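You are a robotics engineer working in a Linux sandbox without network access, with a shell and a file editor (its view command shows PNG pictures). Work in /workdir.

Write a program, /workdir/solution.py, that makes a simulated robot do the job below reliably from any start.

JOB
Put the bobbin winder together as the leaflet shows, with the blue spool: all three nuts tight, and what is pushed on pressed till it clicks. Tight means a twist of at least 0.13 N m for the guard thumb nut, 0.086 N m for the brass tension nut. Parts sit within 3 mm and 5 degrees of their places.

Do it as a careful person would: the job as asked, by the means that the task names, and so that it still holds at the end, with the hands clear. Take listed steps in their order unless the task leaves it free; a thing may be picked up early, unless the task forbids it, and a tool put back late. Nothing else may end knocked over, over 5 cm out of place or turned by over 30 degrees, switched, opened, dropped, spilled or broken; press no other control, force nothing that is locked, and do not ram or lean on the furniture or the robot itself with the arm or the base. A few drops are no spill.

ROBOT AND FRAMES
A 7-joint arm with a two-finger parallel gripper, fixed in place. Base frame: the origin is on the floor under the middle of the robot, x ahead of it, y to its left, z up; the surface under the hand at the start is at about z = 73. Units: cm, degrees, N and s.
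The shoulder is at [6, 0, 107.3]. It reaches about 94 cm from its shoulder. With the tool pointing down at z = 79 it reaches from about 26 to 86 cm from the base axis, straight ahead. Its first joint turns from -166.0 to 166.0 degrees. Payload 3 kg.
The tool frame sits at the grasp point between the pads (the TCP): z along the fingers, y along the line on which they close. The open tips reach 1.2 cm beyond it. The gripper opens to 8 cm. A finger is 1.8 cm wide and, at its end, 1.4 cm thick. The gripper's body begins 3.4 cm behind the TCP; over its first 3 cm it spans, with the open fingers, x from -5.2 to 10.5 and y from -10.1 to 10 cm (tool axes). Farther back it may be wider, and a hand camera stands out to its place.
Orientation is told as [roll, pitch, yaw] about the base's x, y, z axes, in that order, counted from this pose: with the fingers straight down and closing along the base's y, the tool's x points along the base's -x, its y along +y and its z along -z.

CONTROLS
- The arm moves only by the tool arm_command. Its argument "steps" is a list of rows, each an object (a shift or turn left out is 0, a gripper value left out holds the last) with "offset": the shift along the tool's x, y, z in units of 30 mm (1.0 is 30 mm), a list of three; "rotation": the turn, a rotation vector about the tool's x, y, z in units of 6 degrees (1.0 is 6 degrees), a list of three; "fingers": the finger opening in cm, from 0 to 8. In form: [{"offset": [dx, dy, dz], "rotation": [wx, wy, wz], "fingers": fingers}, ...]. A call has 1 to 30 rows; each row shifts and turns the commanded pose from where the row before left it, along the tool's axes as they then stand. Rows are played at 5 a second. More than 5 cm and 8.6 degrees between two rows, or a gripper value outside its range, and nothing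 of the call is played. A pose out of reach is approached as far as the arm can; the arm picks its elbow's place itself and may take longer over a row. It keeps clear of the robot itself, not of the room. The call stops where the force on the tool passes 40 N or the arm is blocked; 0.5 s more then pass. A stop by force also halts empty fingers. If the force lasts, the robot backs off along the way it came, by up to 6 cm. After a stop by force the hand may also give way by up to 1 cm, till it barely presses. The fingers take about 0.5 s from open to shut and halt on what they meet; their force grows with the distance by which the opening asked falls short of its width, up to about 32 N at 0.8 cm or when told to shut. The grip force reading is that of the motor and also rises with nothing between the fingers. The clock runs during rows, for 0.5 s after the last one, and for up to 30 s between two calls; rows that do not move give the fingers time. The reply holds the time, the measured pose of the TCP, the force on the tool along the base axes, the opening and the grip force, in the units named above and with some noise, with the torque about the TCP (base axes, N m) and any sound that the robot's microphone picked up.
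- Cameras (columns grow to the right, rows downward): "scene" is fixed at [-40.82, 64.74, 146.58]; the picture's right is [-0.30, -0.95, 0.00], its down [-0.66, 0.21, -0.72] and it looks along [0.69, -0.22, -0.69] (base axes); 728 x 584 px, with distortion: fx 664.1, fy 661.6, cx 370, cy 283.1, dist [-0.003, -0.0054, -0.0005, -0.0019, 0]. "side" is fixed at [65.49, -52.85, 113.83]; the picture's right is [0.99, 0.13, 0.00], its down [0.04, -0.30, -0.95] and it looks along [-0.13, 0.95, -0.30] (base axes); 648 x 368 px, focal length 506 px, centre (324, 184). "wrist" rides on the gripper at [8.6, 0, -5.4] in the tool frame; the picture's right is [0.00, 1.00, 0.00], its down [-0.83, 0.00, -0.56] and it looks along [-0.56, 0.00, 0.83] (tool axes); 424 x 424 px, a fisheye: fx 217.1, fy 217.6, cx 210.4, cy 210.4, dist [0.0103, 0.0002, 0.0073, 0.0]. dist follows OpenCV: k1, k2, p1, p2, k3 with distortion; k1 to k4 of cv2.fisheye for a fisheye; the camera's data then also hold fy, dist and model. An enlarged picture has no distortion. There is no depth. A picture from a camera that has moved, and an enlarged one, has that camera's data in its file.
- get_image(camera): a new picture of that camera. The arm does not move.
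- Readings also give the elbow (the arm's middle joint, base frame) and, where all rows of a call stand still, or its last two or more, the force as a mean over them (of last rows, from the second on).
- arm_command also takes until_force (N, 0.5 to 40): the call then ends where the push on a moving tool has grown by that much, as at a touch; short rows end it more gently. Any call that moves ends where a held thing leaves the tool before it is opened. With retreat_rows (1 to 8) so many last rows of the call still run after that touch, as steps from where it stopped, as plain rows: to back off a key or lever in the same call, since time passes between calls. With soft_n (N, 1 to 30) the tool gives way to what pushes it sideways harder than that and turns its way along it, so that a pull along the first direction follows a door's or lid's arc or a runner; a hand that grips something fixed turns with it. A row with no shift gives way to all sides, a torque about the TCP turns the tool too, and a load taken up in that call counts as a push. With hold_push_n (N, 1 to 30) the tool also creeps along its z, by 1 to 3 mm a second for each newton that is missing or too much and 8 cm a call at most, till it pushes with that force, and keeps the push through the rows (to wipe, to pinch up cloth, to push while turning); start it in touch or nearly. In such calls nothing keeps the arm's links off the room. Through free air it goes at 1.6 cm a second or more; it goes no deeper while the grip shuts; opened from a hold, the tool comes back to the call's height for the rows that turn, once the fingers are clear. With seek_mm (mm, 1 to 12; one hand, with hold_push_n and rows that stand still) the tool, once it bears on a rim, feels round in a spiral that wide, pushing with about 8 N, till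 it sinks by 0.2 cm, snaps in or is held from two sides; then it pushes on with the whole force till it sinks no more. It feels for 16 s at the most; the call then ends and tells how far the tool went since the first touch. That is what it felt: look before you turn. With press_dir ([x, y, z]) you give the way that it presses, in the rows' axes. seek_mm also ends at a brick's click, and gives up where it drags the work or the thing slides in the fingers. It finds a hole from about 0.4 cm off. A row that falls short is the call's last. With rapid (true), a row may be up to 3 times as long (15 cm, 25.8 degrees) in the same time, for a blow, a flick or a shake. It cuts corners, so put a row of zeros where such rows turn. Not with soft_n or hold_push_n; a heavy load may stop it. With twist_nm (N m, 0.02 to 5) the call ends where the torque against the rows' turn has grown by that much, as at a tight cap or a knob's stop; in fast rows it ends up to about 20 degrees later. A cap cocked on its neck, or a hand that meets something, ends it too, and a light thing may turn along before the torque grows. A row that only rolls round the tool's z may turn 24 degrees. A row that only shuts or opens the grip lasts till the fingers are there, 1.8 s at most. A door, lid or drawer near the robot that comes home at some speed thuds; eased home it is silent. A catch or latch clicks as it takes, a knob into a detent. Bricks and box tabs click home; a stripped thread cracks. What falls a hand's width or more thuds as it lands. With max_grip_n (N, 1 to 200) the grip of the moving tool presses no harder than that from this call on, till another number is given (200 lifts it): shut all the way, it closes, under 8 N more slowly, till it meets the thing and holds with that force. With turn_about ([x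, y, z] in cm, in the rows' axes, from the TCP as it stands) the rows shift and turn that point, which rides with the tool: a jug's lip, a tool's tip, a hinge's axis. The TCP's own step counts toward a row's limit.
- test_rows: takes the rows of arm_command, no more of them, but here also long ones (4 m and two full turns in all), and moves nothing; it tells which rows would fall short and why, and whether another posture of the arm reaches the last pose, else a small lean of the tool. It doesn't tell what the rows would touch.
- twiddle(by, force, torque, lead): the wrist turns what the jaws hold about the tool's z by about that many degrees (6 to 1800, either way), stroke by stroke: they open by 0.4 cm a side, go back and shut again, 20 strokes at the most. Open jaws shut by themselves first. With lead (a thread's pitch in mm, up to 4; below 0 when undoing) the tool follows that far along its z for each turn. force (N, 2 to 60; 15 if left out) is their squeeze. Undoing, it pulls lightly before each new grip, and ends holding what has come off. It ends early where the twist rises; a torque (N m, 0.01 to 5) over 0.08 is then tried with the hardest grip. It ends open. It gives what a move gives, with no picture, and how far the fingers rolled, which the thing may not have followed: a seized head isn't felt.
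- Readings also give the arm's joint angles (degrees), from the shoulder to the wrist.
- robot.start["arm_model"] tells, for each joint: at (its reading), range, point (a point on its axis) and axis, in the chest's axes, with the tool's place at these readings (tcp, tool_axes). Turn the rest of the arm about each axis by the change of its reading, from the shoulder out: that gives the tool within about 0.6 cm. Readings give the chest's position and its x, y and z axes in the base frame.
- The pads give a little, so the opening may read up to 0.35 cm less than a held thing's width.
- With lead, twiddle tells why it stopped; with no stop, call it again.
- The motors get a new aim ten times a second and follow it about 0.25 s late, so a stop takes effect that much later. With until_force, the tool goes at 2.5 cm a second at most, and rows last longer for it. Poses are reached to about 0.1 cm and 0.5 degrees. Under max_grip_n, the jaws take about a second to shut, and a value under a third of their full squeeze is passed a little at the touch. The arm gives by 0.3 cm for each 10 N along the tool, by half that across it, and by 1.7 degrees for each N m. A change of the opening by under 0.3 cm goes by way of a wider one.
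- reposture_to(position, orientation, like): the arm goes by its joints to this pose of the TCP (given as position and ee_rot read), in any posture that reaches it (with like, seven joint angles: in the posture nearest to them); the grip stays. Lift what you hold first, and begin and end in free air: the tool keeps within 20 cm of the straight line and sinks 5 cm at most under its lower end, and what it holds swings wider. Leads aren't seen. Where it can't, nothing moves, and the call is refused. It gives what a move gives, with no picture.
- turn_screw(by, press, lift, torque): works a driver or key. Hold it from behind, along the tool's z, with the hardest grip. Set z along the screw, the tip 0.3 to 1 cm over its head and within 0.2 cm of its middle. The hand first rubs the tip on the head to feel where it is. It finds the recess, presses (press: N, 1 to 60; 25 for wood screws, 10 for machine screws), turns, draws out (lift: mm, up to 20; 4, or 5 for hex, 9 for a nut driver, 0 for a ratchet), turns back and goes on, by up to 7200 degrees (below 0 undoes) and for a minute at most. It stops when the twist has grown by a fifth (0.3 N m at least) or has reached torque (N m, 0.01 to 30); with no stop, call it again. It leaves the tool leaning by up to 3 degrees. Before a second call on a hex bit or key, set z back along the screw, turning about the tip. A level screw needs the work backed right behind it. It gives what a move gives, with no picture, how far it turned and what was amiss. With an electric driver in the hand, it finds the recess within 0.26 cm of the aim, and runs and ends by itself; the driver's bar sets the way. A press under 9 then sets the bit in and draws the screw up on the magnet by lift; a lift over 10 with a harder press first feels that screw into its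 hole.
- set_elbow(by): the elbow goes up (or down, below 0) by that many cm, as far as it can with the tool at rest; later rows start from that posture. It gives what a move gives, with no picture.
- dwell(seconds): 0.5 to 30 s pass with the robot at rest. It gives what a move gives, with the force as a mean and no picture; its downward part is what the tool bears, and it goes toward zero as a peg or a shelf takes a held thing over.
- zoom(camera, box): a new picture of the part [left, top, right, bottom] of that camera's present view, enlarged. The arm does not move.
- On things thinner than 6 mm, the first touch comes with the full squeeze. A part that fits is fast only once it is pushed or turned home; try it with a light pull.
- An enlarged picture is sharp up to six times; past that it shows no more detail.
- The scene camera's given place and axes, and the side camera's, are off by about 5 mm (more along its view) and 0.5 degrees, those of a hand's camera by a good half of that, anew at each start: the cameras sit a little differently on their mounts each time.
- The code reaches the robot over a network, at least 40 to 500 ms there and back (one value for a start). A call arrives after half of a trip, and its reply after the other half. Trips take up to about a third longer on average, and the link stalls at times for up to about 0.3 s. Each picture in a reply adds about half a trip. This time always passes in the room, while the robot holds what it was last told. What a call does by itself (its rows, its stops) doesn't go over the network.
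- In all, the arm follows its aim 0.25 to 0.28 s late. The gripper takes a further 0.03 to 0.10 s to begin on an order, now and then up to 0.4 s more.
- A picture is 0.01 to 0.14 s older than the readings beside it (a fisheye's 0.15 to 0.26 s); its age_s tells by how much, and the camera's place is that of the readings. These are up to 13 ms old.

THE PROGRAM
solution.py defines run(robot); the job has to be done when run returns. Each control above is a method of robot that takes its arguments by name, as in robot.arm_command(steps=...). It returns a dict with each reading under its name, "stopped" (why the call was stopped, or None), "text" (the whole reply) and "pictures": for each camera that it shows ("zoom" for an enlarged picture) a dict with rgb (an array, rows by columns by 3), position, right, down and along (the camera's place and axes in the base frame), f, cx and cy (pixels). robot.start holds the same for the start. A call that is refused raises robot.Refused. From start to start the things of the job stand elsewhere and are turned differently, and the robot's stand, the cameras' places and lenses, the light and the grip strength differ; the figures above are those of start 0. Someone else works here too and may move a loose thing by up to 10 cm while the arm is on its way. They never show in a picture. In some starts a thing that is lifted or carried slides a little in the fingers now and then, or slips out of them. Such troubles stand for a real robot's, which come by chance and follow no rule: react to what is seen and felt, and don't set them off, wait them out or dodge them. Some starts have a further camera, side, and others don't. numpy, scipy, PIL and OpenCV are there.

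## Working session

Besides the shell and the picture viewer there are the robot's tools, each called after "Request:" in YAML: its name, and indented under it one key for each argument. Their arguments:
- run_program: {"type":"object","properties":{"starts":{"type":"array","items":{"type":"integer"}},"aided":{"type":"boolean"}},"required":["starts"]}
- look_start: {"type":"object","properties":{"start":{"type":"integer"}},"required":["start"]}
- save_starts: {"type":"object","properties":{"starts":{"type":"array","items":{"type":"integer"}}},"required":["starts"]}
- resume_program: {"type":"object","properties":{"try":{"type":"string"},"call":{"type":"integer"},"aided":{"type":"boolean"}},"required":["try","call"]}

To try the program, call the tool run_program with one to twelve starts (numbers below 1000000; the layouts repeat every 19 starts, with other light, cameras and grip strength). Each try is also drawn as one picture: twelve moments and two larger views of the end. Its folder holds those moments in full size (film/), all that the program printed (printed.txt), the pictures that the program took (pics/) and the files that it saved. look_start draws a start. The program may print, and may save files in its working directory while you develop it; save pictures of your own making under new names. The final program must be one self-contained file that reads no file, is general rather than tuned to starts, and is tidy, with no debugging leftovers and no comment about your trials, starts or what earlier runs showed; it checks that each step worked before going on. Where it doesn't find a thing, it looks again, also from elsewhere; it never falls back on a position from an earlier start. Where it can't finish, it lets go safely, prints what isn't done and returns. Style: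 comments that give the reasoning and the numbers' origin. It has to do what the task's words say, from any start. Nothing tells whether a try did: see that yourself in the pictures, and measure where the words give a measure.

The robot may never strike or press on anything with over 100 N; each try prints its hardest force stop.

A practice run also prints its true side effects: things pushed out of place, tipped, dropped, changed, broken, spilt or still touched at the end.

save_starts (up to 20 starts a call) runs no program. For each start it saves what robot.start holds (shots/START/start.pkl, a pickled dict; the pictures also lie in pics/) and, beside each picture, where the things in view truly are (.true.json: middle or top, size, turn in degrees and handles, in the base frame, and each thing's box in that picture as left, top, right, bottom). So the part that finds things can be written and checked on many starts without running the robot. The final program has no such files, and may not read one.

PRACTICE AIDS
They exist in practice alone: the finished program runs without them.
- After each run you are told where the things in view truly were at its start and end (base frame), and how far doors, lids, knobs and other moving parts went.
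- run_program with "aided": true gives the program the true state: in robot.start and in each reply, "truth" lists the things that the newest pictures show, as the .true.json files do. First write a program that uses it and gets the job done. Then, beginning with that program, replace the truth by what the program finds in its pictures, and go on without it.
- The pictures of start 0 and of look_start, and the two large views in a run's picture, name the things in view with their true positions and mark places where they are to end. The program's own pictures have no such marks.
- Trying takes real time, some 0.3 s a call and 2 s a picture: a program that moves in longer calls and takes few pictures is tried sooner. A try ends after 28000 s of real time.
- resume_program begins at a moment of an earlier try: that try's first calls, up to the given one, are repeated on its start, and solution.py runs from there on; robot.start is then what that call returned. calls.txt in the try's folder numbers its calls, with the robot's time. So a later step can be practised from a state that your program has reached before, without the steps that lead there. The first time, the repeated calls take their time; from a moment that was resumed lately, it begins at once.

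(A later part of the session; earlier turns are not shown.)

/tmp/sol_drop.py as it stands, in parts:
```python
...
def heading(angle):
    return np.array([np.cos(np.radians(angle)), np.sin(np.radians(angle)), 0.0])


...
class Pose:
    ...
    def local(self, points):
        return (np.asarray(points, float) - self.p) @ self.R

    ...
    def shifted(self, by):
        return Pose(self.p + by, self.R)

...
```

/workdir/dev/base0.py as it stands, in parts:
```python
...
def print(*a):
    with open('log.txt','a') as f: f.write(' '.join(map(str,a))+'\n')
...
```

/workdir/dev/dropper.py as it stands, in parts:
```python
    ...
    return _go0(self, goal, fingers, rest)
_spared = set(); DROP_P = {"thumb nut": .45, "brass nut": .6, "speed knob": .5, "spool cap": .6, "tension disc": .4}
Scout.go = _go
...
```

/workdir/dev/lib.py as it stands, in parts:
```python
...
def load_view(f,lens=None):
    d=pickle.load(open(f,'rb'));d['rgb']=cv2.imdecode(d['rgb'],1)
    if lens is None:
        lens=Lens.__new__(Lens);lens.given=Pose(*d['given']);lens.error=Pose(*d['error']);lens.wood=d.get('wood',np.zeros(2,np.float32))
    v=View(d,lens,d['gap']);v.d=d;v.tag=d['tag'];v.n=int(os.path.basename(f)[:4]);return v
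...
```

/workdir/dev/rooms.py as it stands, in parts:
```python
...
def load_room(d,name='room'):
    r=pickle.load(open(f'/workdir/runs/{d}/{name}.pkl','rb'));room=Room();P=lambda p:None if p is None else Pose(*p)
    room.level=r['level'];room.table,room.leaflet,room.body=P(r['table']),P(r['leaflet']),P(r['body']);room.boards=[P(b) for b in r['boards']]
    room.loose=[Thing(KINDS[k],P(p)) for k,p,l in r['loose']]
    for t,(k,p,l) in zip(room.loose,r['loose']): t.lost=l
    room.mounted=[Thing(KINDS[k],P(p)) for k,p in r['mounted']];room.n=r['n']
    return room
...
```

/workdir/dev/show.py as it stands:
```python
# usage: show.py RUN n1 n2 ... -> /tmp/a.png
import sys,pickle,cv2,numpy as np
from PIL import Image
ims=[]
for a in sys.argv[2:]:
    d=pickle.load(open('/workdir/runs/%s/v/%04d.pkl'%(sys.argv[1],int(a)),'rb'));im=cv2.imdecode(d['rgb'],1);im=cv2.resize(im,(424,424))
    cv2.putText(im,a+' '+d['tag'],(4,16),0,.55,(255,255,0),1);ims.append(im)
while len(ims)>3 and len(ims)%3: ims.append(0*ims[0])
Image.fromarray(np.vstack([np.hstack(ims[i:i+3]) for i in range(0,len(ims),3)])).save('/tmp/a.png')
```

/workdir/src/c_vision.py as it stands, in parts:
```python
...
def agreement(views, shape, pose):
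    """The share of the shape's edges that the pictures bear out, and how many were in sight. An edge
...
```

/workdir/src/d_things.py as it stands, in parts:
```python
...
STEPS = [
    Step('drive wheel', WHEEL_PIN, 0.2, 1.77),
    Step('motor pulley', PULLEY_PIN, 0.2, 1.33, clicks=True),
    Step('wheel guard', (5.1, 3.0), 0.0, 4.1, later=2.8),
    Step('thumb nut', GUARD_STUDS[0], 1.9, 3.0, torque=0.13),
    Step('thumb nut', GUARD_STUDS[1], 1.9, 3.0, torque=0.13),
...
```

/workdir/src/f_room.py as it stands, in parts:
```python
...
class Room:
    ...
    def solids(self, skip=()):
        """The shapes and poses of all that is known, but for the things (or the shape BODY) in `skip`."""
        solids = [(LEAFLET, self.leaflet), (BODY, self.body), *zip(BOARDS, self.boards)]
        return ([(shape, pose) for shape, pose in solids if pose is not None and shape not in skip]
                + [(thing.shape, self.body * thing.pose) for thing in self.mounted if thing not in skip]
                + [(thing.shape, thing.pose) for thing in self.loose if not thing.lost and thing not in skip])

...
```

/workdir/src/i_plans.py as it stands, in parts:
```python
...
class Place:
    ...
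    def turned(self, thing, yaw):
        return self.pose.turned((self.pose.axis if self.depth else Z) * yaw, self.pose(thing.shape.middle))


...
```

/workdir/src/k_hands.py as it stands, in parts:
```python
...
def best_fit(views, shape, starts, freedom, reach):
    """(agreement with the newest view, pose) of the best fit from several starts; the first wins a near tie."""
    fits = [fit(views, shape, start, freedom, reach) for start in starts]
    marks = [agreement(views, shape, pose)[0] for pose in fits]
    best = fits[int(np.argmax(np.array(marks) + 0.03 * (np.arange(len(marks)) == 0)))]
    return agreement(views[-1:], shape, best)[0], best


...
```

```bash
cd /workdir; for s in 111 113; do echo == $s; grep -v "^   #.*\(mv\|test\)" runs/025_start$s/log.txt | awk '/STEP 8/,/STEP 10/' | grep -v "^REVIEW\|^BODY" | cut -c1-170 | sed 's/np.int64//; s/tension disc/disc/g' | head -75; done
```

```text
== 111
STEP 8 disc call 535 t 1161.6 cpu 125.5
MOVE disc [ 5.43 52.21 74.59] tilt 0.7 yaw -45.5 r 52.21 (0.0, 0.4) (False, (255), 0, 0, 0, 0) None
   #539 look pick [ 5.43 52.21 74.79] 2.3
MEASURE disc [ 5.42 52.22 74.6 ] tilt 0.0 yaw -45.5 moved [-0.01  0.02  0.01] 0.94
   #542 look pick [ 5.42 52.22 74.8 ] 2.3
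MEASURE disc [ 5.43 52.26 74.6 ] tilt 0.0 yaw -45.5 moved [0.01 0.03 0.  ] 0.94
GRIP disc 2.34 2.6 23.9 miss [ 0.02  0.   -0.01] [0.   0.   0.01]
NOTE injected drop disc [11.3  52.18 85.  ] body frame [-16.95 -13.86   7.8 ] gap 0.0
THREAD injected drop
STUCK injected drop
   #554 look body [32.52 46.78 77.2 ] 9.0
   #556 look find [16.99 51.41 73.  ] 15.0
   #558 look find [16.99 51.41 73.  ] 15.0
   #560 look seed [15.49 49.91 74.  ] 3.62
SEED [15.49 49.91 74.  ] 1.6 [('disc', 0.77, 0)]
   #562 look seed [11.59 58.91 74.  ] 3.5
SEED [11.59 58.91 74.  ] 1.2 [('disc', 0.5, 33)]
MOVE disc [15.33 50.14 72.99] tilt 0.4 yaw 89.9 r 51.0 (0.0, 0.4) (False, (150), 0, 0, 0, 0) None
   #566 look pick [15.33 50.14 73.19] 2.3
MEASURE disc [15.38 50.15 73.  ] tilt 0.0 yaw 89.9 moved [0.05 0.02 0.01] 0.93
   #569 look pick [15.38 50.15 73.2 ] 2.3
MEASURE disc [15.38 50.15 73.  ] tilt 0.0 yaw 89.9 moved [ 0.  0. -0.] 0.0
RECOGNISE 0.03 [17.07 48.55 74.32] tilt 94.6 yaw 57.1
STUCK the disc is not where it was
   #572 look body [32.47 46.81 77.2 ] 9.0
   #574 look find [15.38 50.15 73.  ] 15.0
   #576 look find [15.38 50.15 73.  ] 15.0
   #578 look seed [15.38 49.85 74.  ] 3.62
SEED [15.38 49.85 74.  ] 1.6 [('disc', 0.78, 0)]
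   #580 look seed [11.78 58.55 74.  ] 3.5
SEED [11.78 58.55 74.  ] 1.1 [('disc', 0.54, 31)]
MOVE disc [15.36 50.14 72.99] tilt 0.2 yaw 90.4 r 51.01 (0.0, 0.4) (False, (150), 0, 0, 0, 0) None
   #584 look pick [15.35 50.14 73.19] 2.3
MEASURE disc [15.34 50.14 73.  ] tilt 0.0 yaw 90.4 moved [-0.02 -0.01  0.01] 0.95
   #587 look pick [15.34 50.14 73.2 ] 2.3
MEASURE disc [15.34 50.14 73.  ] tilt 0.0 yaw 90.4 moved [ 0.  0. -0.] 0.0
RECOGNISE 0.0 None
STUCK the disc is not where it was
   #590 look body [32.45 46.79 77.2 ] 9.0
   #592 look find [15.34 50.14 73.  ] 15.0
   #594 look find [15.34 50.14 73.  ] 15.0
   #596 look seed [15.34 50.14 74.  ] 3.62
SEED [15.34 50.14 74.  ] 1.6 [('disc', 0.77, 0)]
   #598 look seed [11.74 58.84 74.  ] 3.5
SEED [11.74 58.84 74.  ] 0.9 [('disc', 0.53, 39)]
MOVE disc [15.36 50.16 72.98] tilt 0.4 yaw 89.9 r 51.03 (0.0, 0.4) (False, (150), 0, 0, 0, 0) None
   #602 look pick [15.36 50.16 73.18] 2.3
MEASURE disc [15.4  50.14 73.  ] tilt 0.0 yaw 89.9 moved [ 0.04 -0.02  0.02] 0.88
   #605 look pick [15.4  50.14 73.2 ] 2.3
MEASURE disc [15.4  50.14 73.  ] tilt 0.0 yaw 89.9 moved [ 0.  0. -0.] 0.0
RECOGNISE 0.0 None
STUCK the disc is not where it was
   #608 look body [32.47 46.81 77.2 ] 9.0
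   #610 look find [15.4  50.14 73.  ] 15.0
   #612 look find [15.4  50.14 73.  ] 15.0
   #614 look seed [15.4  50.14 74.  ] 3.62
SEED [15.4  50.14 74.  ] 1.6 [('disc', 0.78, 0)]
   #616 look seed [12.1  58.84 74.  ] 3.5
SEED [12.1  58.84 74.  ] 1.5 [('disc', 0.52, 30)]
MOVE disc [15.36 50.15 72.99] tilt 0.5 yaw 89.7 r 51.02 (0.0, 0.4) (False, (150), 0, 0, 0, 0) None
   #620 look pick [15.36 50.15 73.19] 2.3
MEASURE disc [15.38 50.13 73.  ] tilt 0.0 yaw 89.7 moved [ 0.02 -0.02  0.01] 0.92
   #623 look pick [15.38 50.13 73.2 ] 2.3
MEASURE disc [15.38 50.13 73.  ] tilt 0.0 yaw 89.7 moved [0. 0. 0.] 0.0
RECOGNISE 0.0 None
STUCK the disc is not where it was
   #626 look body [32.47 46.82 77.2 ] 9.0
   #628 look find [15.38 50.13 73.  ] 15.0
   #630 look find [15.38 50.13 73.  ] 15.0
   #632 look seed [15.38 50.13 74.  ] 3.62
SEED [15.38 50.13 74.  ] 1.6 [('disc', 0.78, 0)]
   #634 look seed [11.78 58.83 74.  ] 3.5
SEED [11.78 58.83 74.  ] 1.2 [('disc', 0.55, 29)]
MOVE disc [15.36 50.15 72.99] tilt 0.2 yaw 90.2 r 51.01 (0.0, 0.4) (False, (150), 0, 0, 0, 0) None
   #638 look pick [15.36 50.15 73.19] 2.3
== 113
STEP 8 disc call 606 t 1345.5 cpu 139.86
MOVE disc [19.85 46.94 74.64] tilt 0.5 yaw -43.8 r 48.94 (0.0, 0.4) (False, (195), 0, 0, 0, 0) None
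   #610 look pick [19.85 46.94 74.84] 2.3
MEASURE disc [19.84 46.98 74.63] tilt 0.0 yaw -43.8 moved [-0.01  0.04 -0.  ] 0.94
   #613 look pick [19.84 46.98 74.83] 2.3
MEASURE disc [19.85 46.98 74.63] tilt 0.0 yaw -43.8 moved [ 0.01 -0.    0.  ] 0.94
GRIP disc 2.31 2.6 40.5 miss [-0.08  0.06 -0.07] [0.01 0.   0.01]
STUCK the hand did not get through (None)
   #622 look body [46.2  44.61 77.23] 9.0
   #624 look find [19.68 47.1  73.03] 15.0
   #626 look find [19.68 47.1  73.03] 15.0
   #628 look seed [19.68 47.1  74.03] 3.5
SEED [19.68 47.1  74.03] 1.3 [('disc', 0.39, 0)]
   #630 look seed [24.78 54.3  74.03] 3.5
SEED [24.78 54.3  74.03] 0.8 [('disc', 0.51, 43)]
MOVE disc [25.66 54.51 74.43] tilt 43.5 yaw 28.2 r 57.95 (0.0, 0.4) (True, np.float64(-172.118402431711), -35, 0, 0, 0) [25.95 59.81 74.52] tilt 37.0 yaw 0.0
   #634 look pick [25.68 54.37 74.57] 2.3
MEASURE disc [25.71 54.52 74.42] tilt 45.2 yaw 28.8 moved [ 0.05  0.01 -0.01] 0.48
   #637 look pick [25.73 54.38 74.56] 2.3
MEASURE disc [25.76 54.56 74.39] tilt 51.6 yaw 24.8 moved [ 0.05  0.03 -0.03] 0.45
GRIP disc 2.35 2.6 41.4 miss [ 0.12  0.03 -0.05] [-0.02  0.01  0.02]
NOTE injected drop disc [26.45 59.98 81.48] body frame [-24.81  -3.     4.25] gap 0.02
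STUCK injected drop
   #649 look body [46.17 44.64 77.23] 9.0
   #651 look find [25.98 59.98 73.03] 15.0
   #653 look find [25.98 59.98 73.03] 15.0
   #655 look seed [22.98 61.48 74.03] 5.42
SEED [22.98 61.48 74.03] 3.4 [('disc', 0.47, 0), ('spool pin', 0.27, 0), ('brass nut', 0.13, 0)]
   #657 look seed [14.88 60.88 74.03] 3.5
SEED [14.88 60.88 74.03] 0.9 [('spool pin', 0.53, 95), ('disc', 0.19, 0)]
   #659 look seed [15.18 66.28 74.03] 3.5
SEED [15.18 66.28 74.03] 0.7 [('spool pin', 0.43, 95), ('disc', 0.21, 0), ('brass nut', 0.04, 88)]
   #661 look seed [11.58 66.58 74.03] 3.53
SEED [11.58 66.58 74.03] 1.5 []
   #663 look seed [ 7.98 73.48 74.03] 4.58
SEED [ 7.98 73.48 74.03] 2.6 [('disc', 0.15, 0)]
   #665 look seed [18.78 71.68 74.03] 4.68
SEED [18.78 71.68 74.03] 2.7 [('disc', 0.43, 0), ('spool pin', 0.29, 94), ('felt pad', 0.12, 0)]
   #667 look seed [29.88 70.18 74.03] 7.53
SEED [29.88 70.18 74.03] 5.5 [('felt pad', 0.24, 0)]
   #669 look seed [29.88 48.58 74.03] 5.61
SEED [29.88 48.58 74.03] 3.6 []
   #671 look seed [21.78 60.28 74.03] 3.82
SEED [21.78 60.28 74.03] 1.8 [('disc', 0.48, 0), ('spool pin', 0.33, 0), ('brass nut', 0.16, 0)]
   #673 look seed [19.68 73.78 74.03] 3.5
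SEED [19.68 73.78 74.03] 0.9 [('spool pin', 0.25, 97)]
MOVE disc [23.47 61.39 73.81] tilt 0.8 yaw 84.8 r 63.83 (0.0, 0.4) (True, (180), 0, 0, 0, 0) [28.67 59.8  73.84] tilt 0.8 yaw 108.8
   #677 look pick [23.47 61.39 74.01] 2.3
MEASURE disc [23.37 61.46 73.83] tilt 0.0 yaw 84.8 moved [-0.1   0.06  0.02] 0.28
RECOGNISE 0.61 [22.43 62.17 74.13] tilt 21.0 yaw -32.4
STUCK the disc lies otherwise than it seemed to
MOVE disc [23.4  62.75 73.84] tilt 0.1 yaw 89.6 r 65.11 (0.0, 0.4) (False, (120), 0, 0, 0, 0) None
   #682 look pick [23.4  62.75 74.04] 2.3
MEASURE disc [23.42 62.7  73.83] tilt 0.0 yaw 89.6 moved [ 0.02 -0.05 -0.  ] 0.25
RECOGNISE 0.54 [24.5  60.73 74.19] tilt 18.5 yaw 28.0
STUCK the disc lies otherwise than it seemed to
MOVE disc [24.5  60.73 74.19] tilt 18.5 yaw 28.0 r 63.48 (0.0, 0.4) (False, np.float64(-140.87044426312514), -7, 0, 0, 0) [28.66 59.8  73.83] tilt 0.0 yaw -23.5
   #687 look pick [24.54 60.68 74.38] 2.3
MEASURE disc [24.47 60.68 74.19] tilt 17.0 yaw 29.0 moved [-0.02 -0.04  0.  ] 0.1
RECOGNISE 0.0 None
STUCK the disc is not where it was
   #690 look body [46.17 44.65 77.23] 9.0
   #692 look find [24.54 60.68 73.03] 15.0
   #694 look find [24.54 60.68 73.03] 15.0
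   #696 look seed [23.04 55.28 74.03] 5.62
SEED [23.04 55.28 74.03] 3.6 [('disc', 0.43, 0), ('spool pin', 0.3, 2), ('brass nut', 0.09, 0)]
   #698 look seed [16.74 53.48 74.03] 3.5
SEED [16.74 53.48 74.03] 0.9 [('spool pin', 0.52, 95)]
   #700 look seed [10.74 58.58 74.03] 3.62
SEED [10.74 58.58 74.03] 1.6 [('disc', 0.62, 1), ('brass nut', 0.2, 0)]
   #702 look seed [17.04 64.88 74.03] 4.47
SEED [17.04 64.88 74.03] 2.5 [('disc', 0.42, 0), ('brass nut', 0.26, 0), ('felt pad', 0.05, 0)]
   #704 look seed [28.44 66.38 74.03] 7.66
SEED [28.44 66.38 74.03] 5.7 [('felt pad', 0.31, 0)]
   #706 look seed [37.36 46.33 77.73] 3.5
```

```bash
cd /workdir; python3 dev/show.py 025_start112 597 599 603 606 623 672; cp /tmp/a.png /tmp/a1.png; python3 dev/show.py 025_start111 560 566 569 562 584 587; cp /tmp/a.png /tmp/a2.png; python3 dev/show.py 025_start113 613 624 628 630 637 651; cp /tmp/a.png /tmp/a3.png; grep -E "#(6(1[3-9]|20|21)) " runs/025_start113/log.txt | cut -c1-260
```

```text
   #613 look pick [19.84 46.98 74.83] 2.3
   #614 t=1360 mv {'steps': 1} f=4.20 [19.88, 46.92, 80.1] [0.0, 0.0, 105.1] F [-0.8, -0.6, 0.4] gap 4.19 0.0 
   #615 t=1362 mv {'steps': 4, 'until_force': 6.0}  [19.82, 47.09, 77.22] [0.0, 0.0, 104.7] F [0.1, 0.0, -0.2] gap 4.19 0.1 
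   #616 t=1364 mv {'steps': 5, 'until_force': 6.0}  [19.77, 47.04, 75.46] [0.0, 0.0, 105.1] F [1.0, 0.6, -0.4] gap 4.19 0.0 
   #617 t=1366 mv {'steps': 2} f=0.00 [19.78, 47.04, 75.47] [0.0, 0.0, 105.1] F [0.3, 0.3, 0.3] gap 2.31 40.5 ['mean force: [0.1, 0.17, 0.16]']
   #618 t=1368 mv {'steps': 4, 'until_force': 15.0}  [19.65, 47.15, 78.6] [0.0, 0.0, 105.1] F [0.1, -1.1, -0.3] gap 0.0 30.7 
   #619 t=1369 mv {'steps': 3}  [19.66, 47.18, 78.6] [0.0, 0.0, 105.1] F [0.1, 0.6, 0.0] gap 0.0 30.8 ['mean force: [-0.61, 0.3, -0.29]', 'stopped in row 1: the held thing left the tool; the commanded pose is now the measured one']
   #620 t=1370 mv {'steps': 2} f=3.40 [19.66, 47.18, 78.6] [0.0, 0.0, 105.1] F [1.4, 0.0, -0.4] gap 3.4 0.1 ['mean force: [0.04, 0.31, -0.11]']
   #621 t=1376 mv {'steps': 19} f=8.00 [42.96, 41.53, 91.54] [0.1, 0.0, 47.9] F [-0.1, 0.0, -0.2] gap 8.0 0.0 ['mean force: [0.14, -0.01, 0.0]']
```

View /tmp/a1.png

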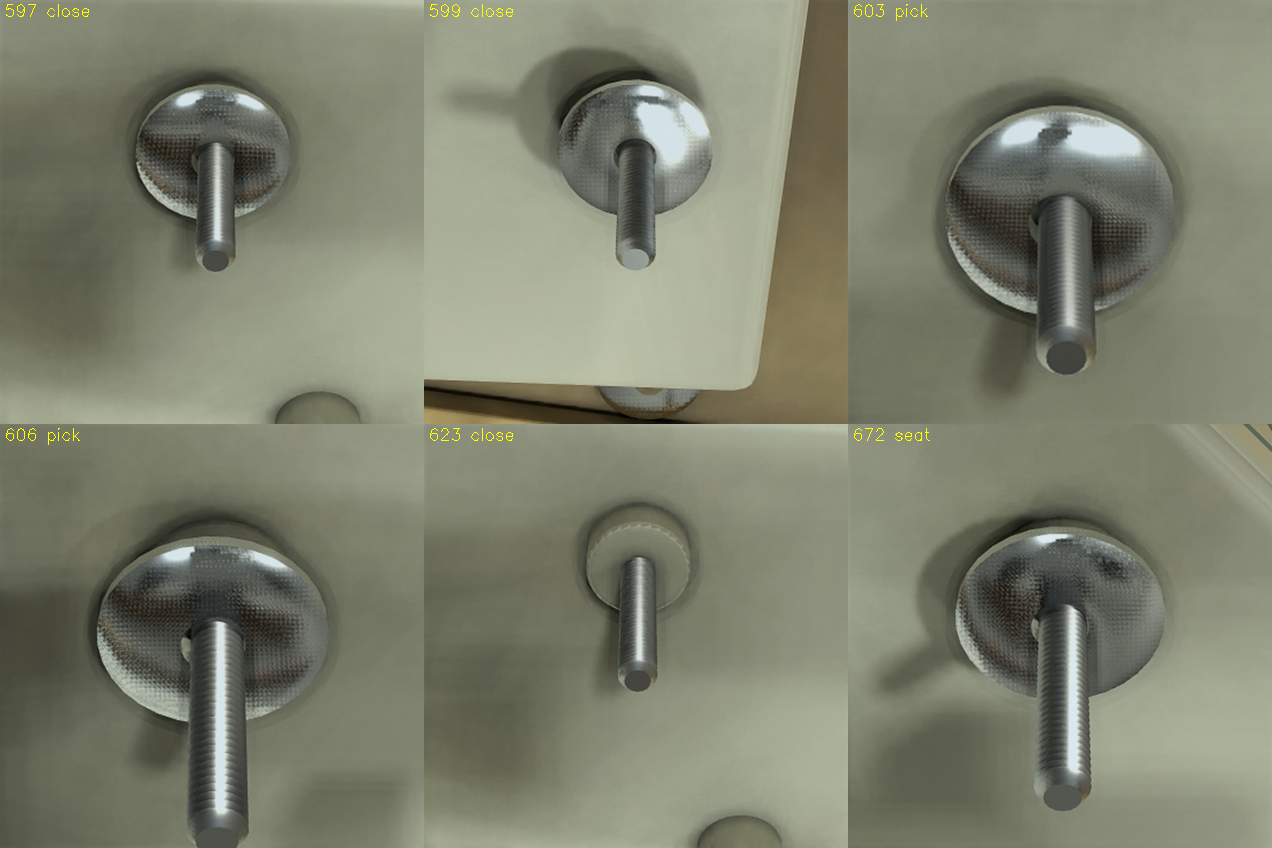

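View /tmp/a2.png

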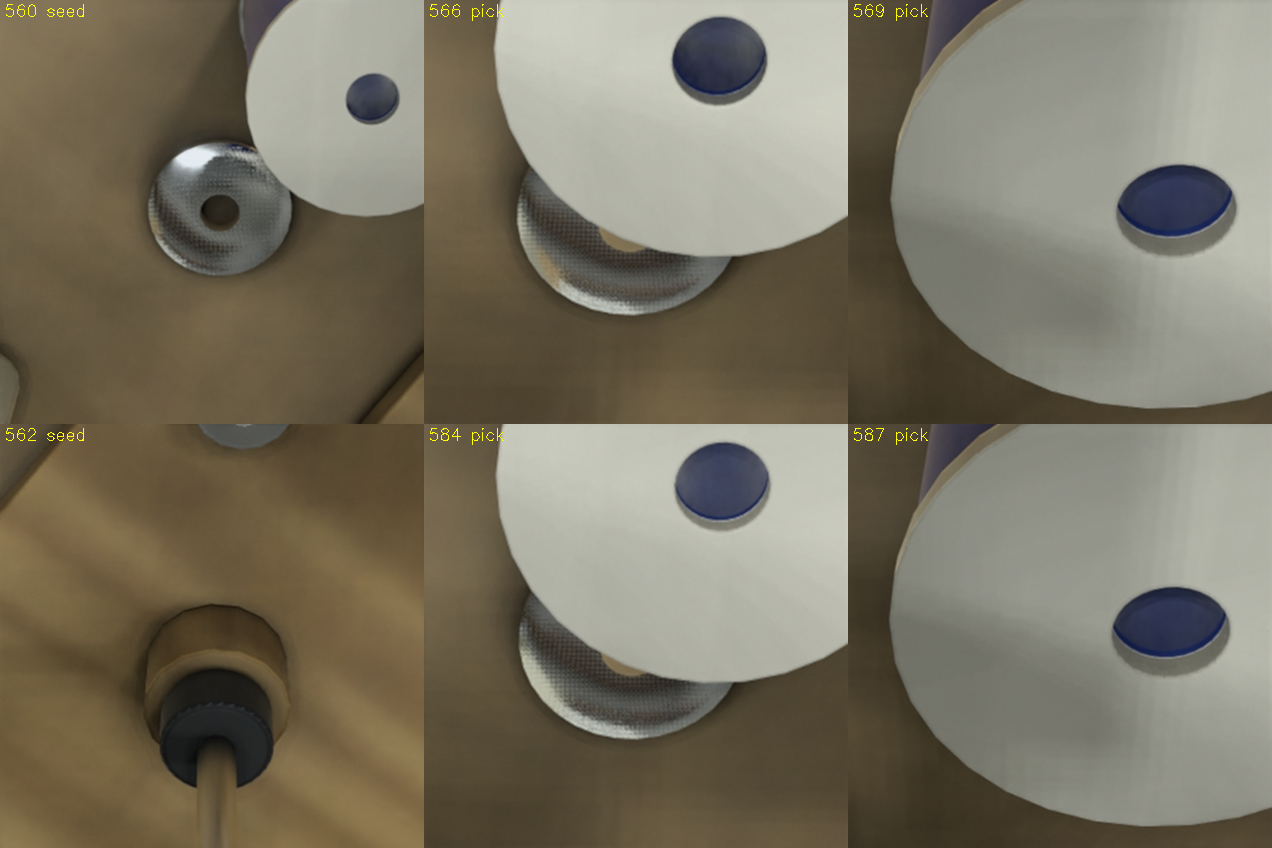

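View /tmp/a3.png

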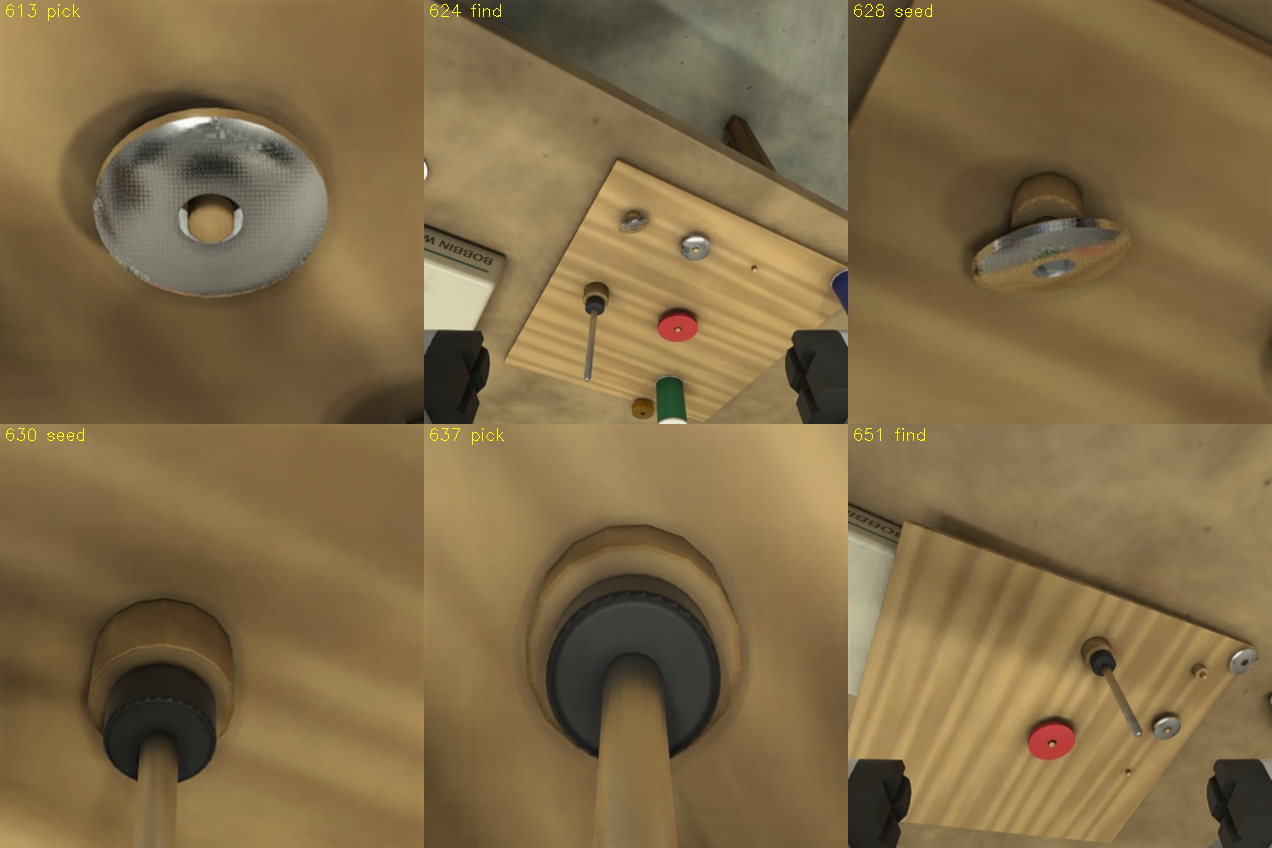

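```bash
cd /workdir; grep -v "^   #.*\(mv\|test\)" runs/025_start109/log.txt | awk '/STEP 1/,/STEP 2/' | grep -v "^REVIEW\|^BODY" | cut -c1-170 | head -40; grep -E "#(6(39|4[0-6])) " runs/025_start113/log.txt | cut -c1-220; sed -n '/^def agreement/,/^def calibrate/p' src/c_vision.py; grep -n "def distance" -A22 src/b_shapes.py
```

```text
STEP 1 motor pulley call 116 t 327.7 cpu 89.39
MOVE motor pulley [83.07 31.85 73.07] tilt 0.1 yaw 89.8 r 83.4 (0.0, 1.2) (False, np.int64(120), 15, 0, 0, 0) None
   #120 look pick [83.08 31.85 73.67] 2.17
MEASURE motor pulley [83.06 31.82 73.09] tilt 0.0 yaw 89.8 moved [-0.01 -0.03  0.02] 0.87
   #123 look pick [83.06 31.82 73.69] 2.17
MEASURE motor pulley [83.06 31.81 73.09] tilt 0.0 yaw 89.8 moved [-0.01 -0.01 -0.  ] 0.95
GRIP motor pulley 1.91 2.0 33.1 miss [-0.01 -0.05  0.05] [0.01 0.01 0.01]
NOTE injected drop motor pulley [63.81 34.47 85.09] body frame [5.02 2.35 7.8 ] gap 0.0
THREAD injected drop
STUCK injected drop
   #135 look body [58.47 35.95 77.29] 9.0
   #137 look close [62.3  36.63 78.65] 2.23
   #139 look close [62.3  36.63 78.65] 2.23
NOTE close motor pulley [62.29 36.63 77.41] tilt 2.4 yaw -40.6 [0.26, 0.24]
   #141 look find [62.33 36.58 73.09] 15.0
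   #143 look find [62.33 36.58 73.09] 15.0
   #145 look seed [69.23 24.58 74.09] 8.79
SEED [69.23 24.58 74.09] 6.8 []
   #147 look find [58.45 35.98 77.29] 22.0
   #149 look find [58.45 35.98 77.29] 22.0
   #151 look find [58.45 35.98 77.29] 22.0
   #154 look seed [65.25 31.08 77.79] 3.5
SEED [65.25 31.08 77.79] 0.9 [('motor pulley', 0.27, 19)]
   #156 look seed [57.55 13.18 74.09] 3.5
SEED [57.55 13.18 74.09] 1.5 [('motor pulley', 0.21, 89)]
   #158 look seed [84.85  9.58 74.09] 3.5
SEED [84.85  9.58 74.09] 0.9 []
   #160 look seed [37.75 42.88 74.09] 3.5
SEED [37.75 42.88 74.09] 0.9 [('motor pulley', 0.08, 39)]
   #162 look seed [50.05 62.08 74.09] 3.5
SEED [50.05 62.08 74.09] 0.7 [('motor pulley', 0.14, 1)]
   #164 look find [-8.61 49.91 73.09] 16
   #165 look find [-15.91  74.86  73.09] 18
   #167 look find [ 5.72 52.   73.09] 16
   #168 look find [ 5.57 78.   73.09] 18
   #170 look find [20.06 50.06 73.09] 16
   #171 look find [27.09 75.09 73.09] 18
   #173 look find [33.31 44.25 73.09] 16
   #174 look find [46.97 66.37 73.09] 18
   #176 look find [44.45 35.01 73.09] 16
   #639 t=1416 mv {'steps': 3, 'until_force': 6.0}  [25.67, 54.92, 77.09] [0.2, 35.0, 97.2] F [-0.3, 0.2, 0.2] gap 4.2 0.1 
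   #640 t=1418 mv {'steps': 5, 'until_force': 6.0}  [25.85, 54.83, 75.43] [0.2, 35.0, 97.1] F [-0.3, -0.4, 0.3] gap 4.2 0.0 
   #641 t=1419 mv {'steps': 2} f=0.00 [25.83, 54.84, 75.45] [0.2, 35.0, 97.2] F [-1.0, 0.1, -0.1] gap 2.35 41.4 ['mean force: [-0.88, 0.12, 0.2]']
   #642 t=1421 mv {'steps': 4, 'until_force': 15.0}  [25.76, 54.78, 78.43] [-0.2, 35.1, 97.0] F [-0.7, -2.3, -3.9] gap 2.35 40.9 
   #643 test True [26.45 59.98 75.46]
   #644 t=1427 mv {'steps': 22} f=3.85 [26.6, 60.12, 78.91] [-0.1, 49.1, 14.9] F [-0.9, -4.1, 12.8] gap 3.89 1.8 ['heard: thud']
   #645 t=1429 mv {'steps': 3} f=0.00 [26.6, 60.13, 78.87] [0.1, 48.9, 14.8] F [-1.0, -2.6, 10.4] gap 0.02 31.8 ['mean force: [-0.8, -2.92, 10.91]']
   #646 t=1430 mv {'steps': 3}  [26.59, 60.14, 78.87] [0.1, 48.9, 14.8] F [-3.1, -3.5, 10.8] gap 0.02 31.6 ['mean force: [-0.54, -2.25, 10.46]']
def agreement(views, shape, pose):
    """The share of the shape's edges that the pictures bear out, and how many were in sight. An edge
    counts within about a pixel, or within 0.2 mm in a picture that is sharper than the shapes are true."""
    marks = []
    for view in views:
        tolerance = max(1.2, 0.02 * view.scale(pose.p))
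        _, _, offsets, strength = edge_equations(view, shape, pose, tolerance / 0.6)
        marks += list(strength * np.exp(-0.5 * (offsets / tolerance) ** 2))
    return float(sum(marks) / max(len(marks), 1)), len(marks)


def calibrate(views, shape, pose, reaches):
97:    def distance(self, points):
98-        """How far points (in this frame) are outside the shape; below 0 inside it."""
99-        px, py, pz = (points[..., k, None] for k in range(3))
100-        nearest = np.full(points.shape[:-1], np.inf)
101-        if len(self.bounds):
102-            x, y, z0, z1, r0, r1 = self.bounds.T
103-            out = [np.hypot(px - x, py - y) - np.maximum(r0, r1), np.maximum(z0 - pz, pz - z1)]
104-            nearest = np.minimum(nearest, corner_distance(out).min(-1))
105-        if len(self.boxes):
106-            x, y, z0, z1, a, b = self.boxes.T
107-            out = [np.abs(px - x) - a, np.abs(py - y) - b, np.maximum(z0 - pz, pz - z1)]
108-            nearest = np.minimum(nearest, corner_distance(out).min(-1))
109-        return nearest
110-
111-    def lowest(self, pose):
112-        """The height of the shape's lowest point at a pose."""
113-        return float(pose(np.vstack([self.corners, self.points[self.sides != 0]]))[:, 2].min())
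114-
115-
116-def corner_distance(outside):
117-    """The distance from a solid, given how far a point is outside each of its square faces."""
118-    worst = np.maximum.reduce(outside)
119-    return np.where(worst > 0, np.sqrt(sum(np.maximum(d, 0) ** 2 for d in outside)), worst)
```

```bash
cd /workdir; python3 dev/show.py 025_start109 137 147 154; grep -h "until_force': 15.0" runs/024*/log.txt | grep -o "F \[[^]]*\]" | awk -F'[],[]' '{print $4}' | sort -n | awk '{a[NR]=$1} END {print NR, a[1],a[2],a[3],a[4],a[5],a[int(NR/2)],a[NR-2],a[NR]}'
```

```text
147 -1.6 -1.5 -1.2 -1.2 -1.0 -0.2 1.1 1.2
```

View /tmp/a.png

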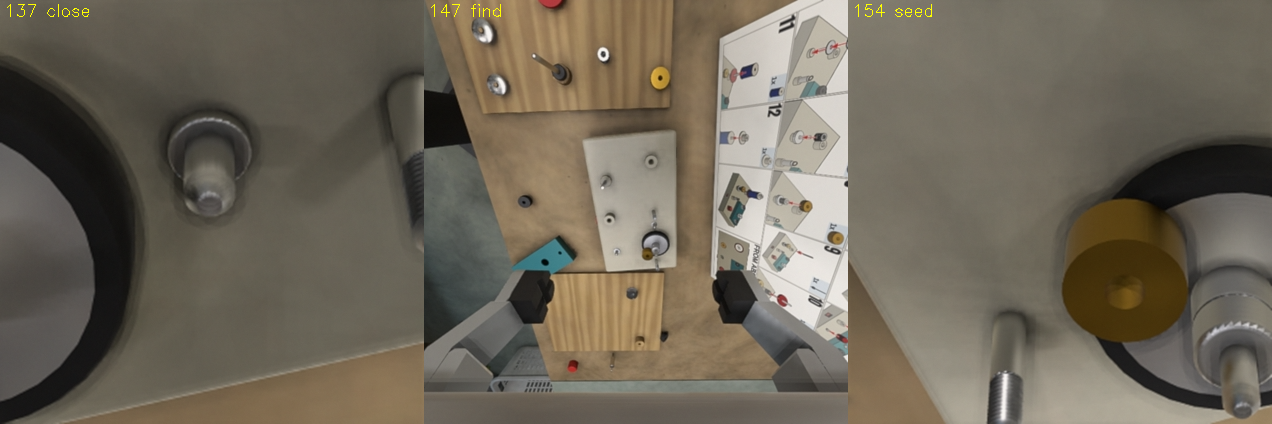

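```bash
cd /workdir; grep -v "^   #.*\(mv\|test\)" runs/025_start108/log.txt | awk '/STEP 14/,/STEP 15/' | grep -v "^REVIEW" | cut -c1-170 | head -24
```

```text
STEP 14 blue spool call 4869 t 2327.7 cpu 659.51
MOVE blue spool [ 1.6  70.45 73.9 ] tilt 1.6 yaw 89.7 r 70.58 (0.2, 5.0) (False, np.int64(225), 0, 0, 0, 0) None
   #4873 look pick [ 1.61 70.38 76.5 ] 4.11
MEASURE blue spool [ 1.56 70.31 73.9 ] tilt 0.0 yaw 89.7 moved [-0.04 -0.13 -0.  ] 0.83
   #4876 look pick [ 1.56 70.31 76.5 ] 4.11
MEASURE blue spool [ 1.56 70.33 73.9 ] tilt 0.0 yaw 89.7 moved [ 0.    0.02 -0.  ] 0.83
GRIP blue spool 3.35 3.3 36.3 miss [ 0.08  0.06 -0.05] [ 0.    0.   -0.01]
NOTE injected drop blue spool [33.9  57.38 92.51] body frame [-8.54  3.09 15.2 ] gap 0.0
THREAD injected drop
STUCK injected drop
   #4888 look body [39.3  50.08 77.3 ] 9.0
BODY [ 0.02 -0.01  0.  ] -0.08 0.54 932
   #4890 look locate [39.3  50.08 77.3 ] 20.0
   #4892 look locate [39.3  50.08 77.3 ] 20.0
NOTE locate (array([0.02, 0.  , 0.  ]), -0.0010324099501701767)
   #4894 look body [39.33 50.09 77.3 ] 9.0
BODY [-0.02 -0.    0.  ] -0.09 0.54 935
   #4896 look close [33.9  57.28 85.9 ] 6.91
   #4898 look close [33.9  57.28 85.9 ] 6.91
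NOTE close blue spool [33.81 57.37 81.09] tilt 1.7 yaw -33.6 [0.36, 0.31]
   #4900 look find [33.89 57.41 73.1 ] 15.0
   #4902 look find [33.89 57.41 73.1 ] 15.0
   #4904 look seed [25.19 58.61 74.1 ] 9.0
SEED [25.19 58.61 74.1 ] 11.9 []
```

```bash
cd /workdir; python3 dev/show.py 025_start108 4888 4896 4898
```

```text
(no output)
```

View /tmp/a.png

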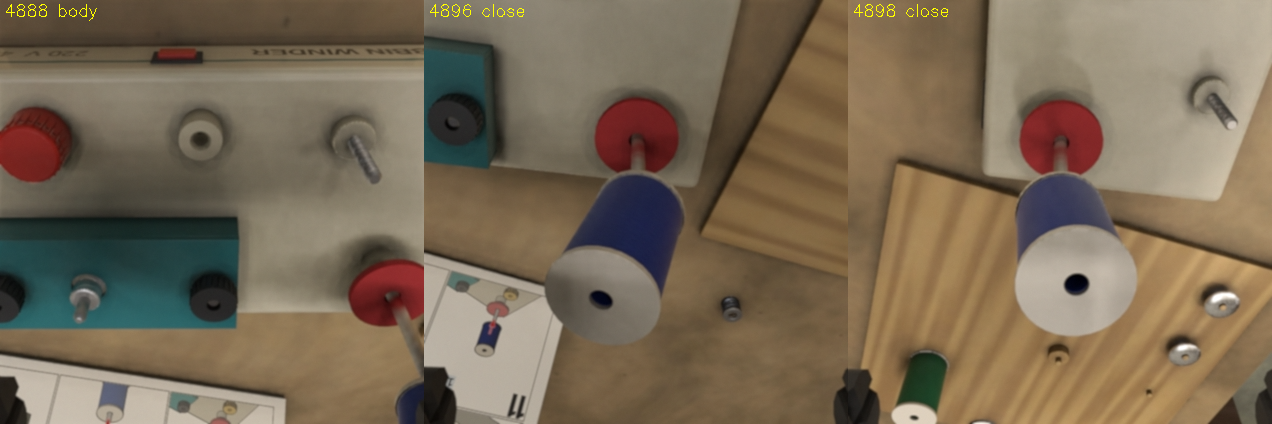

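```bash
cd /workdir; cat dev/rooms.py dev/lib.py | head -60; sed -n '/^def fit/,/^def agreement/p' src/c_vision.py
```

```text
exec(open('/workdir/dev/data.py').read())
def load_room(d,name='room'):
    r=pickle.load(open(f'/workdir/runs/{d}/{name}.pkl','rb'));room=Room();P=lambda p:None if p is None else Pose(*p)
    room.level=r['level'];room.table,room.leaflet,room.body=P(r['table']),P(r['leaflet']),P(r['body']);room.boards=[P(b) for b in r['boards']]
    room.loose=[Thing(KINDS[k],P(p)) for k,p,l in r['loose']]
    for t,(k,p,l) in zip(room.loose,r['loose']): t.lost=l
    room.mounted=[Thing(KINDS[k],P(p)) for k,p in r['mounted']];room.n=r['n']
    return room
def check_room(room,s):
    T=truth(s);out=[]
    for th in room.loose:
        if th.lost: out.append('LOST '+th.kind.name);continue
        c=[t for t in T if t['kind']==th.kind.name]
        if c:
            t=min(c,key=lambda t:norm(t['centre']-th.middle));e=norm(flat(t['centre']-th.middle));dz=th.middle[2]-room.level+73-t['centre'][2]
            dt=min(abs(th.pose.tilt-t['tilt']),abs(180-th.pose.tilt-t['tilt']) if th.kind.reversible else 999)
            if e>(.4 if t['tilt']<60 or th.kind.reversible else .8) or abs(dz)>.25 or dt>6: out.append('%s ERR %.1f dz %.1f tilt %d/%d'%(th.kind.name,e,dz,th.pose.tilt,t['tilt']))
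    return '; '.join(out)
import glob,pickle,sys,os
for _f in sorted(glob.glob('/workdir/src/*.py')): exec(compile(open(_f).read(),_f,'exec'))
sys.path.insert(0,'/workdir/dev')
from mont import mont
def tool_of(r): return Pose(r['position'],Rotation.from_euler('xyz',r['ee_rot'],degrees=True).as_matrix()@TOOL_DOWN)
def old_views(run,start):
    st=pickle.load(open(f'/workdir/shots/{start}/start.pkl','rb'))
    lens=Lens(st['pictures']['wrist'],tool_of(st))
    S=pickle.load(open(f'/workdir/runs/{run}/shots.pkl','rb'))
    return {s['name']:View(s,lens,8.0) for s in S if s['name']!='fish'},lens,S[0].get('truth')
def draw(view,items,k=2,crop=None):
    im=cv2.resize(view.rgb,None,fx=k,fy=k,interpolation=cv2.INTER_CUBIC)
    for shape,pose in items:
        _,uv,n=view.outline(shape,pose)
        for u in uv: cv2.circle(im,(int(round(((u[0]+.5)*k-.5)*4)),int(round(((u[1]+.5)*k-.5)*4))),3,(0,255,0),-1,cv2.LINE_AA,2)
    if crop is not None:
        c=(view.project(crop[0])*k).astype(int);h=int(crop[1]*view.scale(crop[0])*k)
        im=cv2.copyMakeBorder(im,h,h,h,h,cv2.BORDER_CONSTANT);c=np.clip(c,0,im.shape[0]-2*h-1)
        im=cv2.resize(im[c[1]:c[1]+2*h,c[0]:c[0]+2*h],(crop[2],crop[2]),interpolation=cv2.INTER_AREA)
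    return im
np.set_printoptions(precision=3,suppress=True,linewidth=160)
def load_view(f,lens=None):
    d=pickle.load(open(f,'rb'));d['rgb']=cv2.imdecode(d['rgb'],1)
    if lens is None:
        lens=Lens.__new__(Lens);lens.given=Pose(*d['given']);lens.error=Pose(*d['error']);lens.wood=d.get('wood',np.zeros(2,np.float32))
    v=View(d,lens,d['gap']);v.d=d;v.tag=d['tag'];v.n=int(os.path.basename(f)[:4]);return v
def load_run(run):
    fs=sorted(glob.glob(f'/workdir/runs/{run}/v/*.pkl'));lens=load_view(fs[-1]).lens
    return [load_view(f,lens) for f in fs],lens
def fit(views, shape, pose, freedom=FREE, reach=0.2):
    """The pose near the given one at which the shape's edges lie on the pictures' edges."""
    start, stiffness = pose, 1 / np.square(freedom)
    pixels = reach * max(view.scale(pose.p) for view in views)
    for width in [*np.geomspace(max(pixels, 2.5), 2.5, 5), 2.0]:
        parts = [edge_equations(view, shape, pose, width) for view in views]
        points, gradient, offsets, strength = (np.concatenate(part) for part in zip(*parts))
        middle = pose(shape.middle)
        jacobian = np.hstack([gradient, np.radians(cross(points - middle, gradient))])
        pull = np.concatenate([start(shape.middle) - middle, turn_vector(start.R @ pose.R.T)])
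        step = robust_step(jacobian, offsets, strength, width / 3, stiffness, pull)
        pose = pose.turned(step[3:], middle).shifted(step[:3])
    return pose


def agreement(views, shape, pose):
```

```bash
cd /workdir; cat > /tmp/t1.py <<'E'
exec(open('/workdir/dev/rooms.py').read())
import time
room=load_room('025_start108','room14');step=STEPS[14]
th=[t for t in room.loose if t.kind is step.kind][0]
views=[load_view('/workdir/runs/025_start108/v/%04d.pkl'%n) for n in (4896,4898)]
for v in views: v.blockers=room.solids([th])
home=room.body*step.seat;length=step.depth+step.short
base=[home.shifted(Z*h) for h in np.arange(0,length,0.3)]
for name,tilts,nd,reach,fr in (('old',(15,),6,0.2,3),('reach',(15,),6,0.6,10),('dense',(8,16,24),12,0.2,10),('mid',(10,20),8,0.4,10)):
    t0=time.time()
    starts=base[-1:]+[base[-1].turned(t*heading(a)) for t in tilts for a in np.arange(nd)*360/nd]
    m,p=best_fit(views,th.shape,starts,(0.1,0.1,1,fr,fr,20),reach)
    print(name,m,home.local(p.p),p.tilt,[agreement([v],th.shape,p) for v in views],time.time()-t0)
E
python3 /tmp/t1.py
```

```text
old 0.3243103940399133 [0.068 0.019 6.398] 13.3711161284641 [(0.30173836684737493, 284), (0.3243103940399133, 273)] 0.18981671333312988
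reach 0.7578954720188457 [-0.068  0.049  5.856] 13.33789809394887 [(0.6809382528636528, 284), (0.7578954720188457, 275)] 0.19756364822387695
dense 0.34277969782440815 [-0.012  0.068  6.161] 14.098655598906097 [(0.577987050625405, 281), (0.34277969782440815, 277)] 0.9278912544250488
mid 0.7520446842340599 [-0.057  0.056  5.911] 13.594245025181985 [(0.5500029858111984, 283), (0.7520446842340599, 274)] 0.4476468563079834
```

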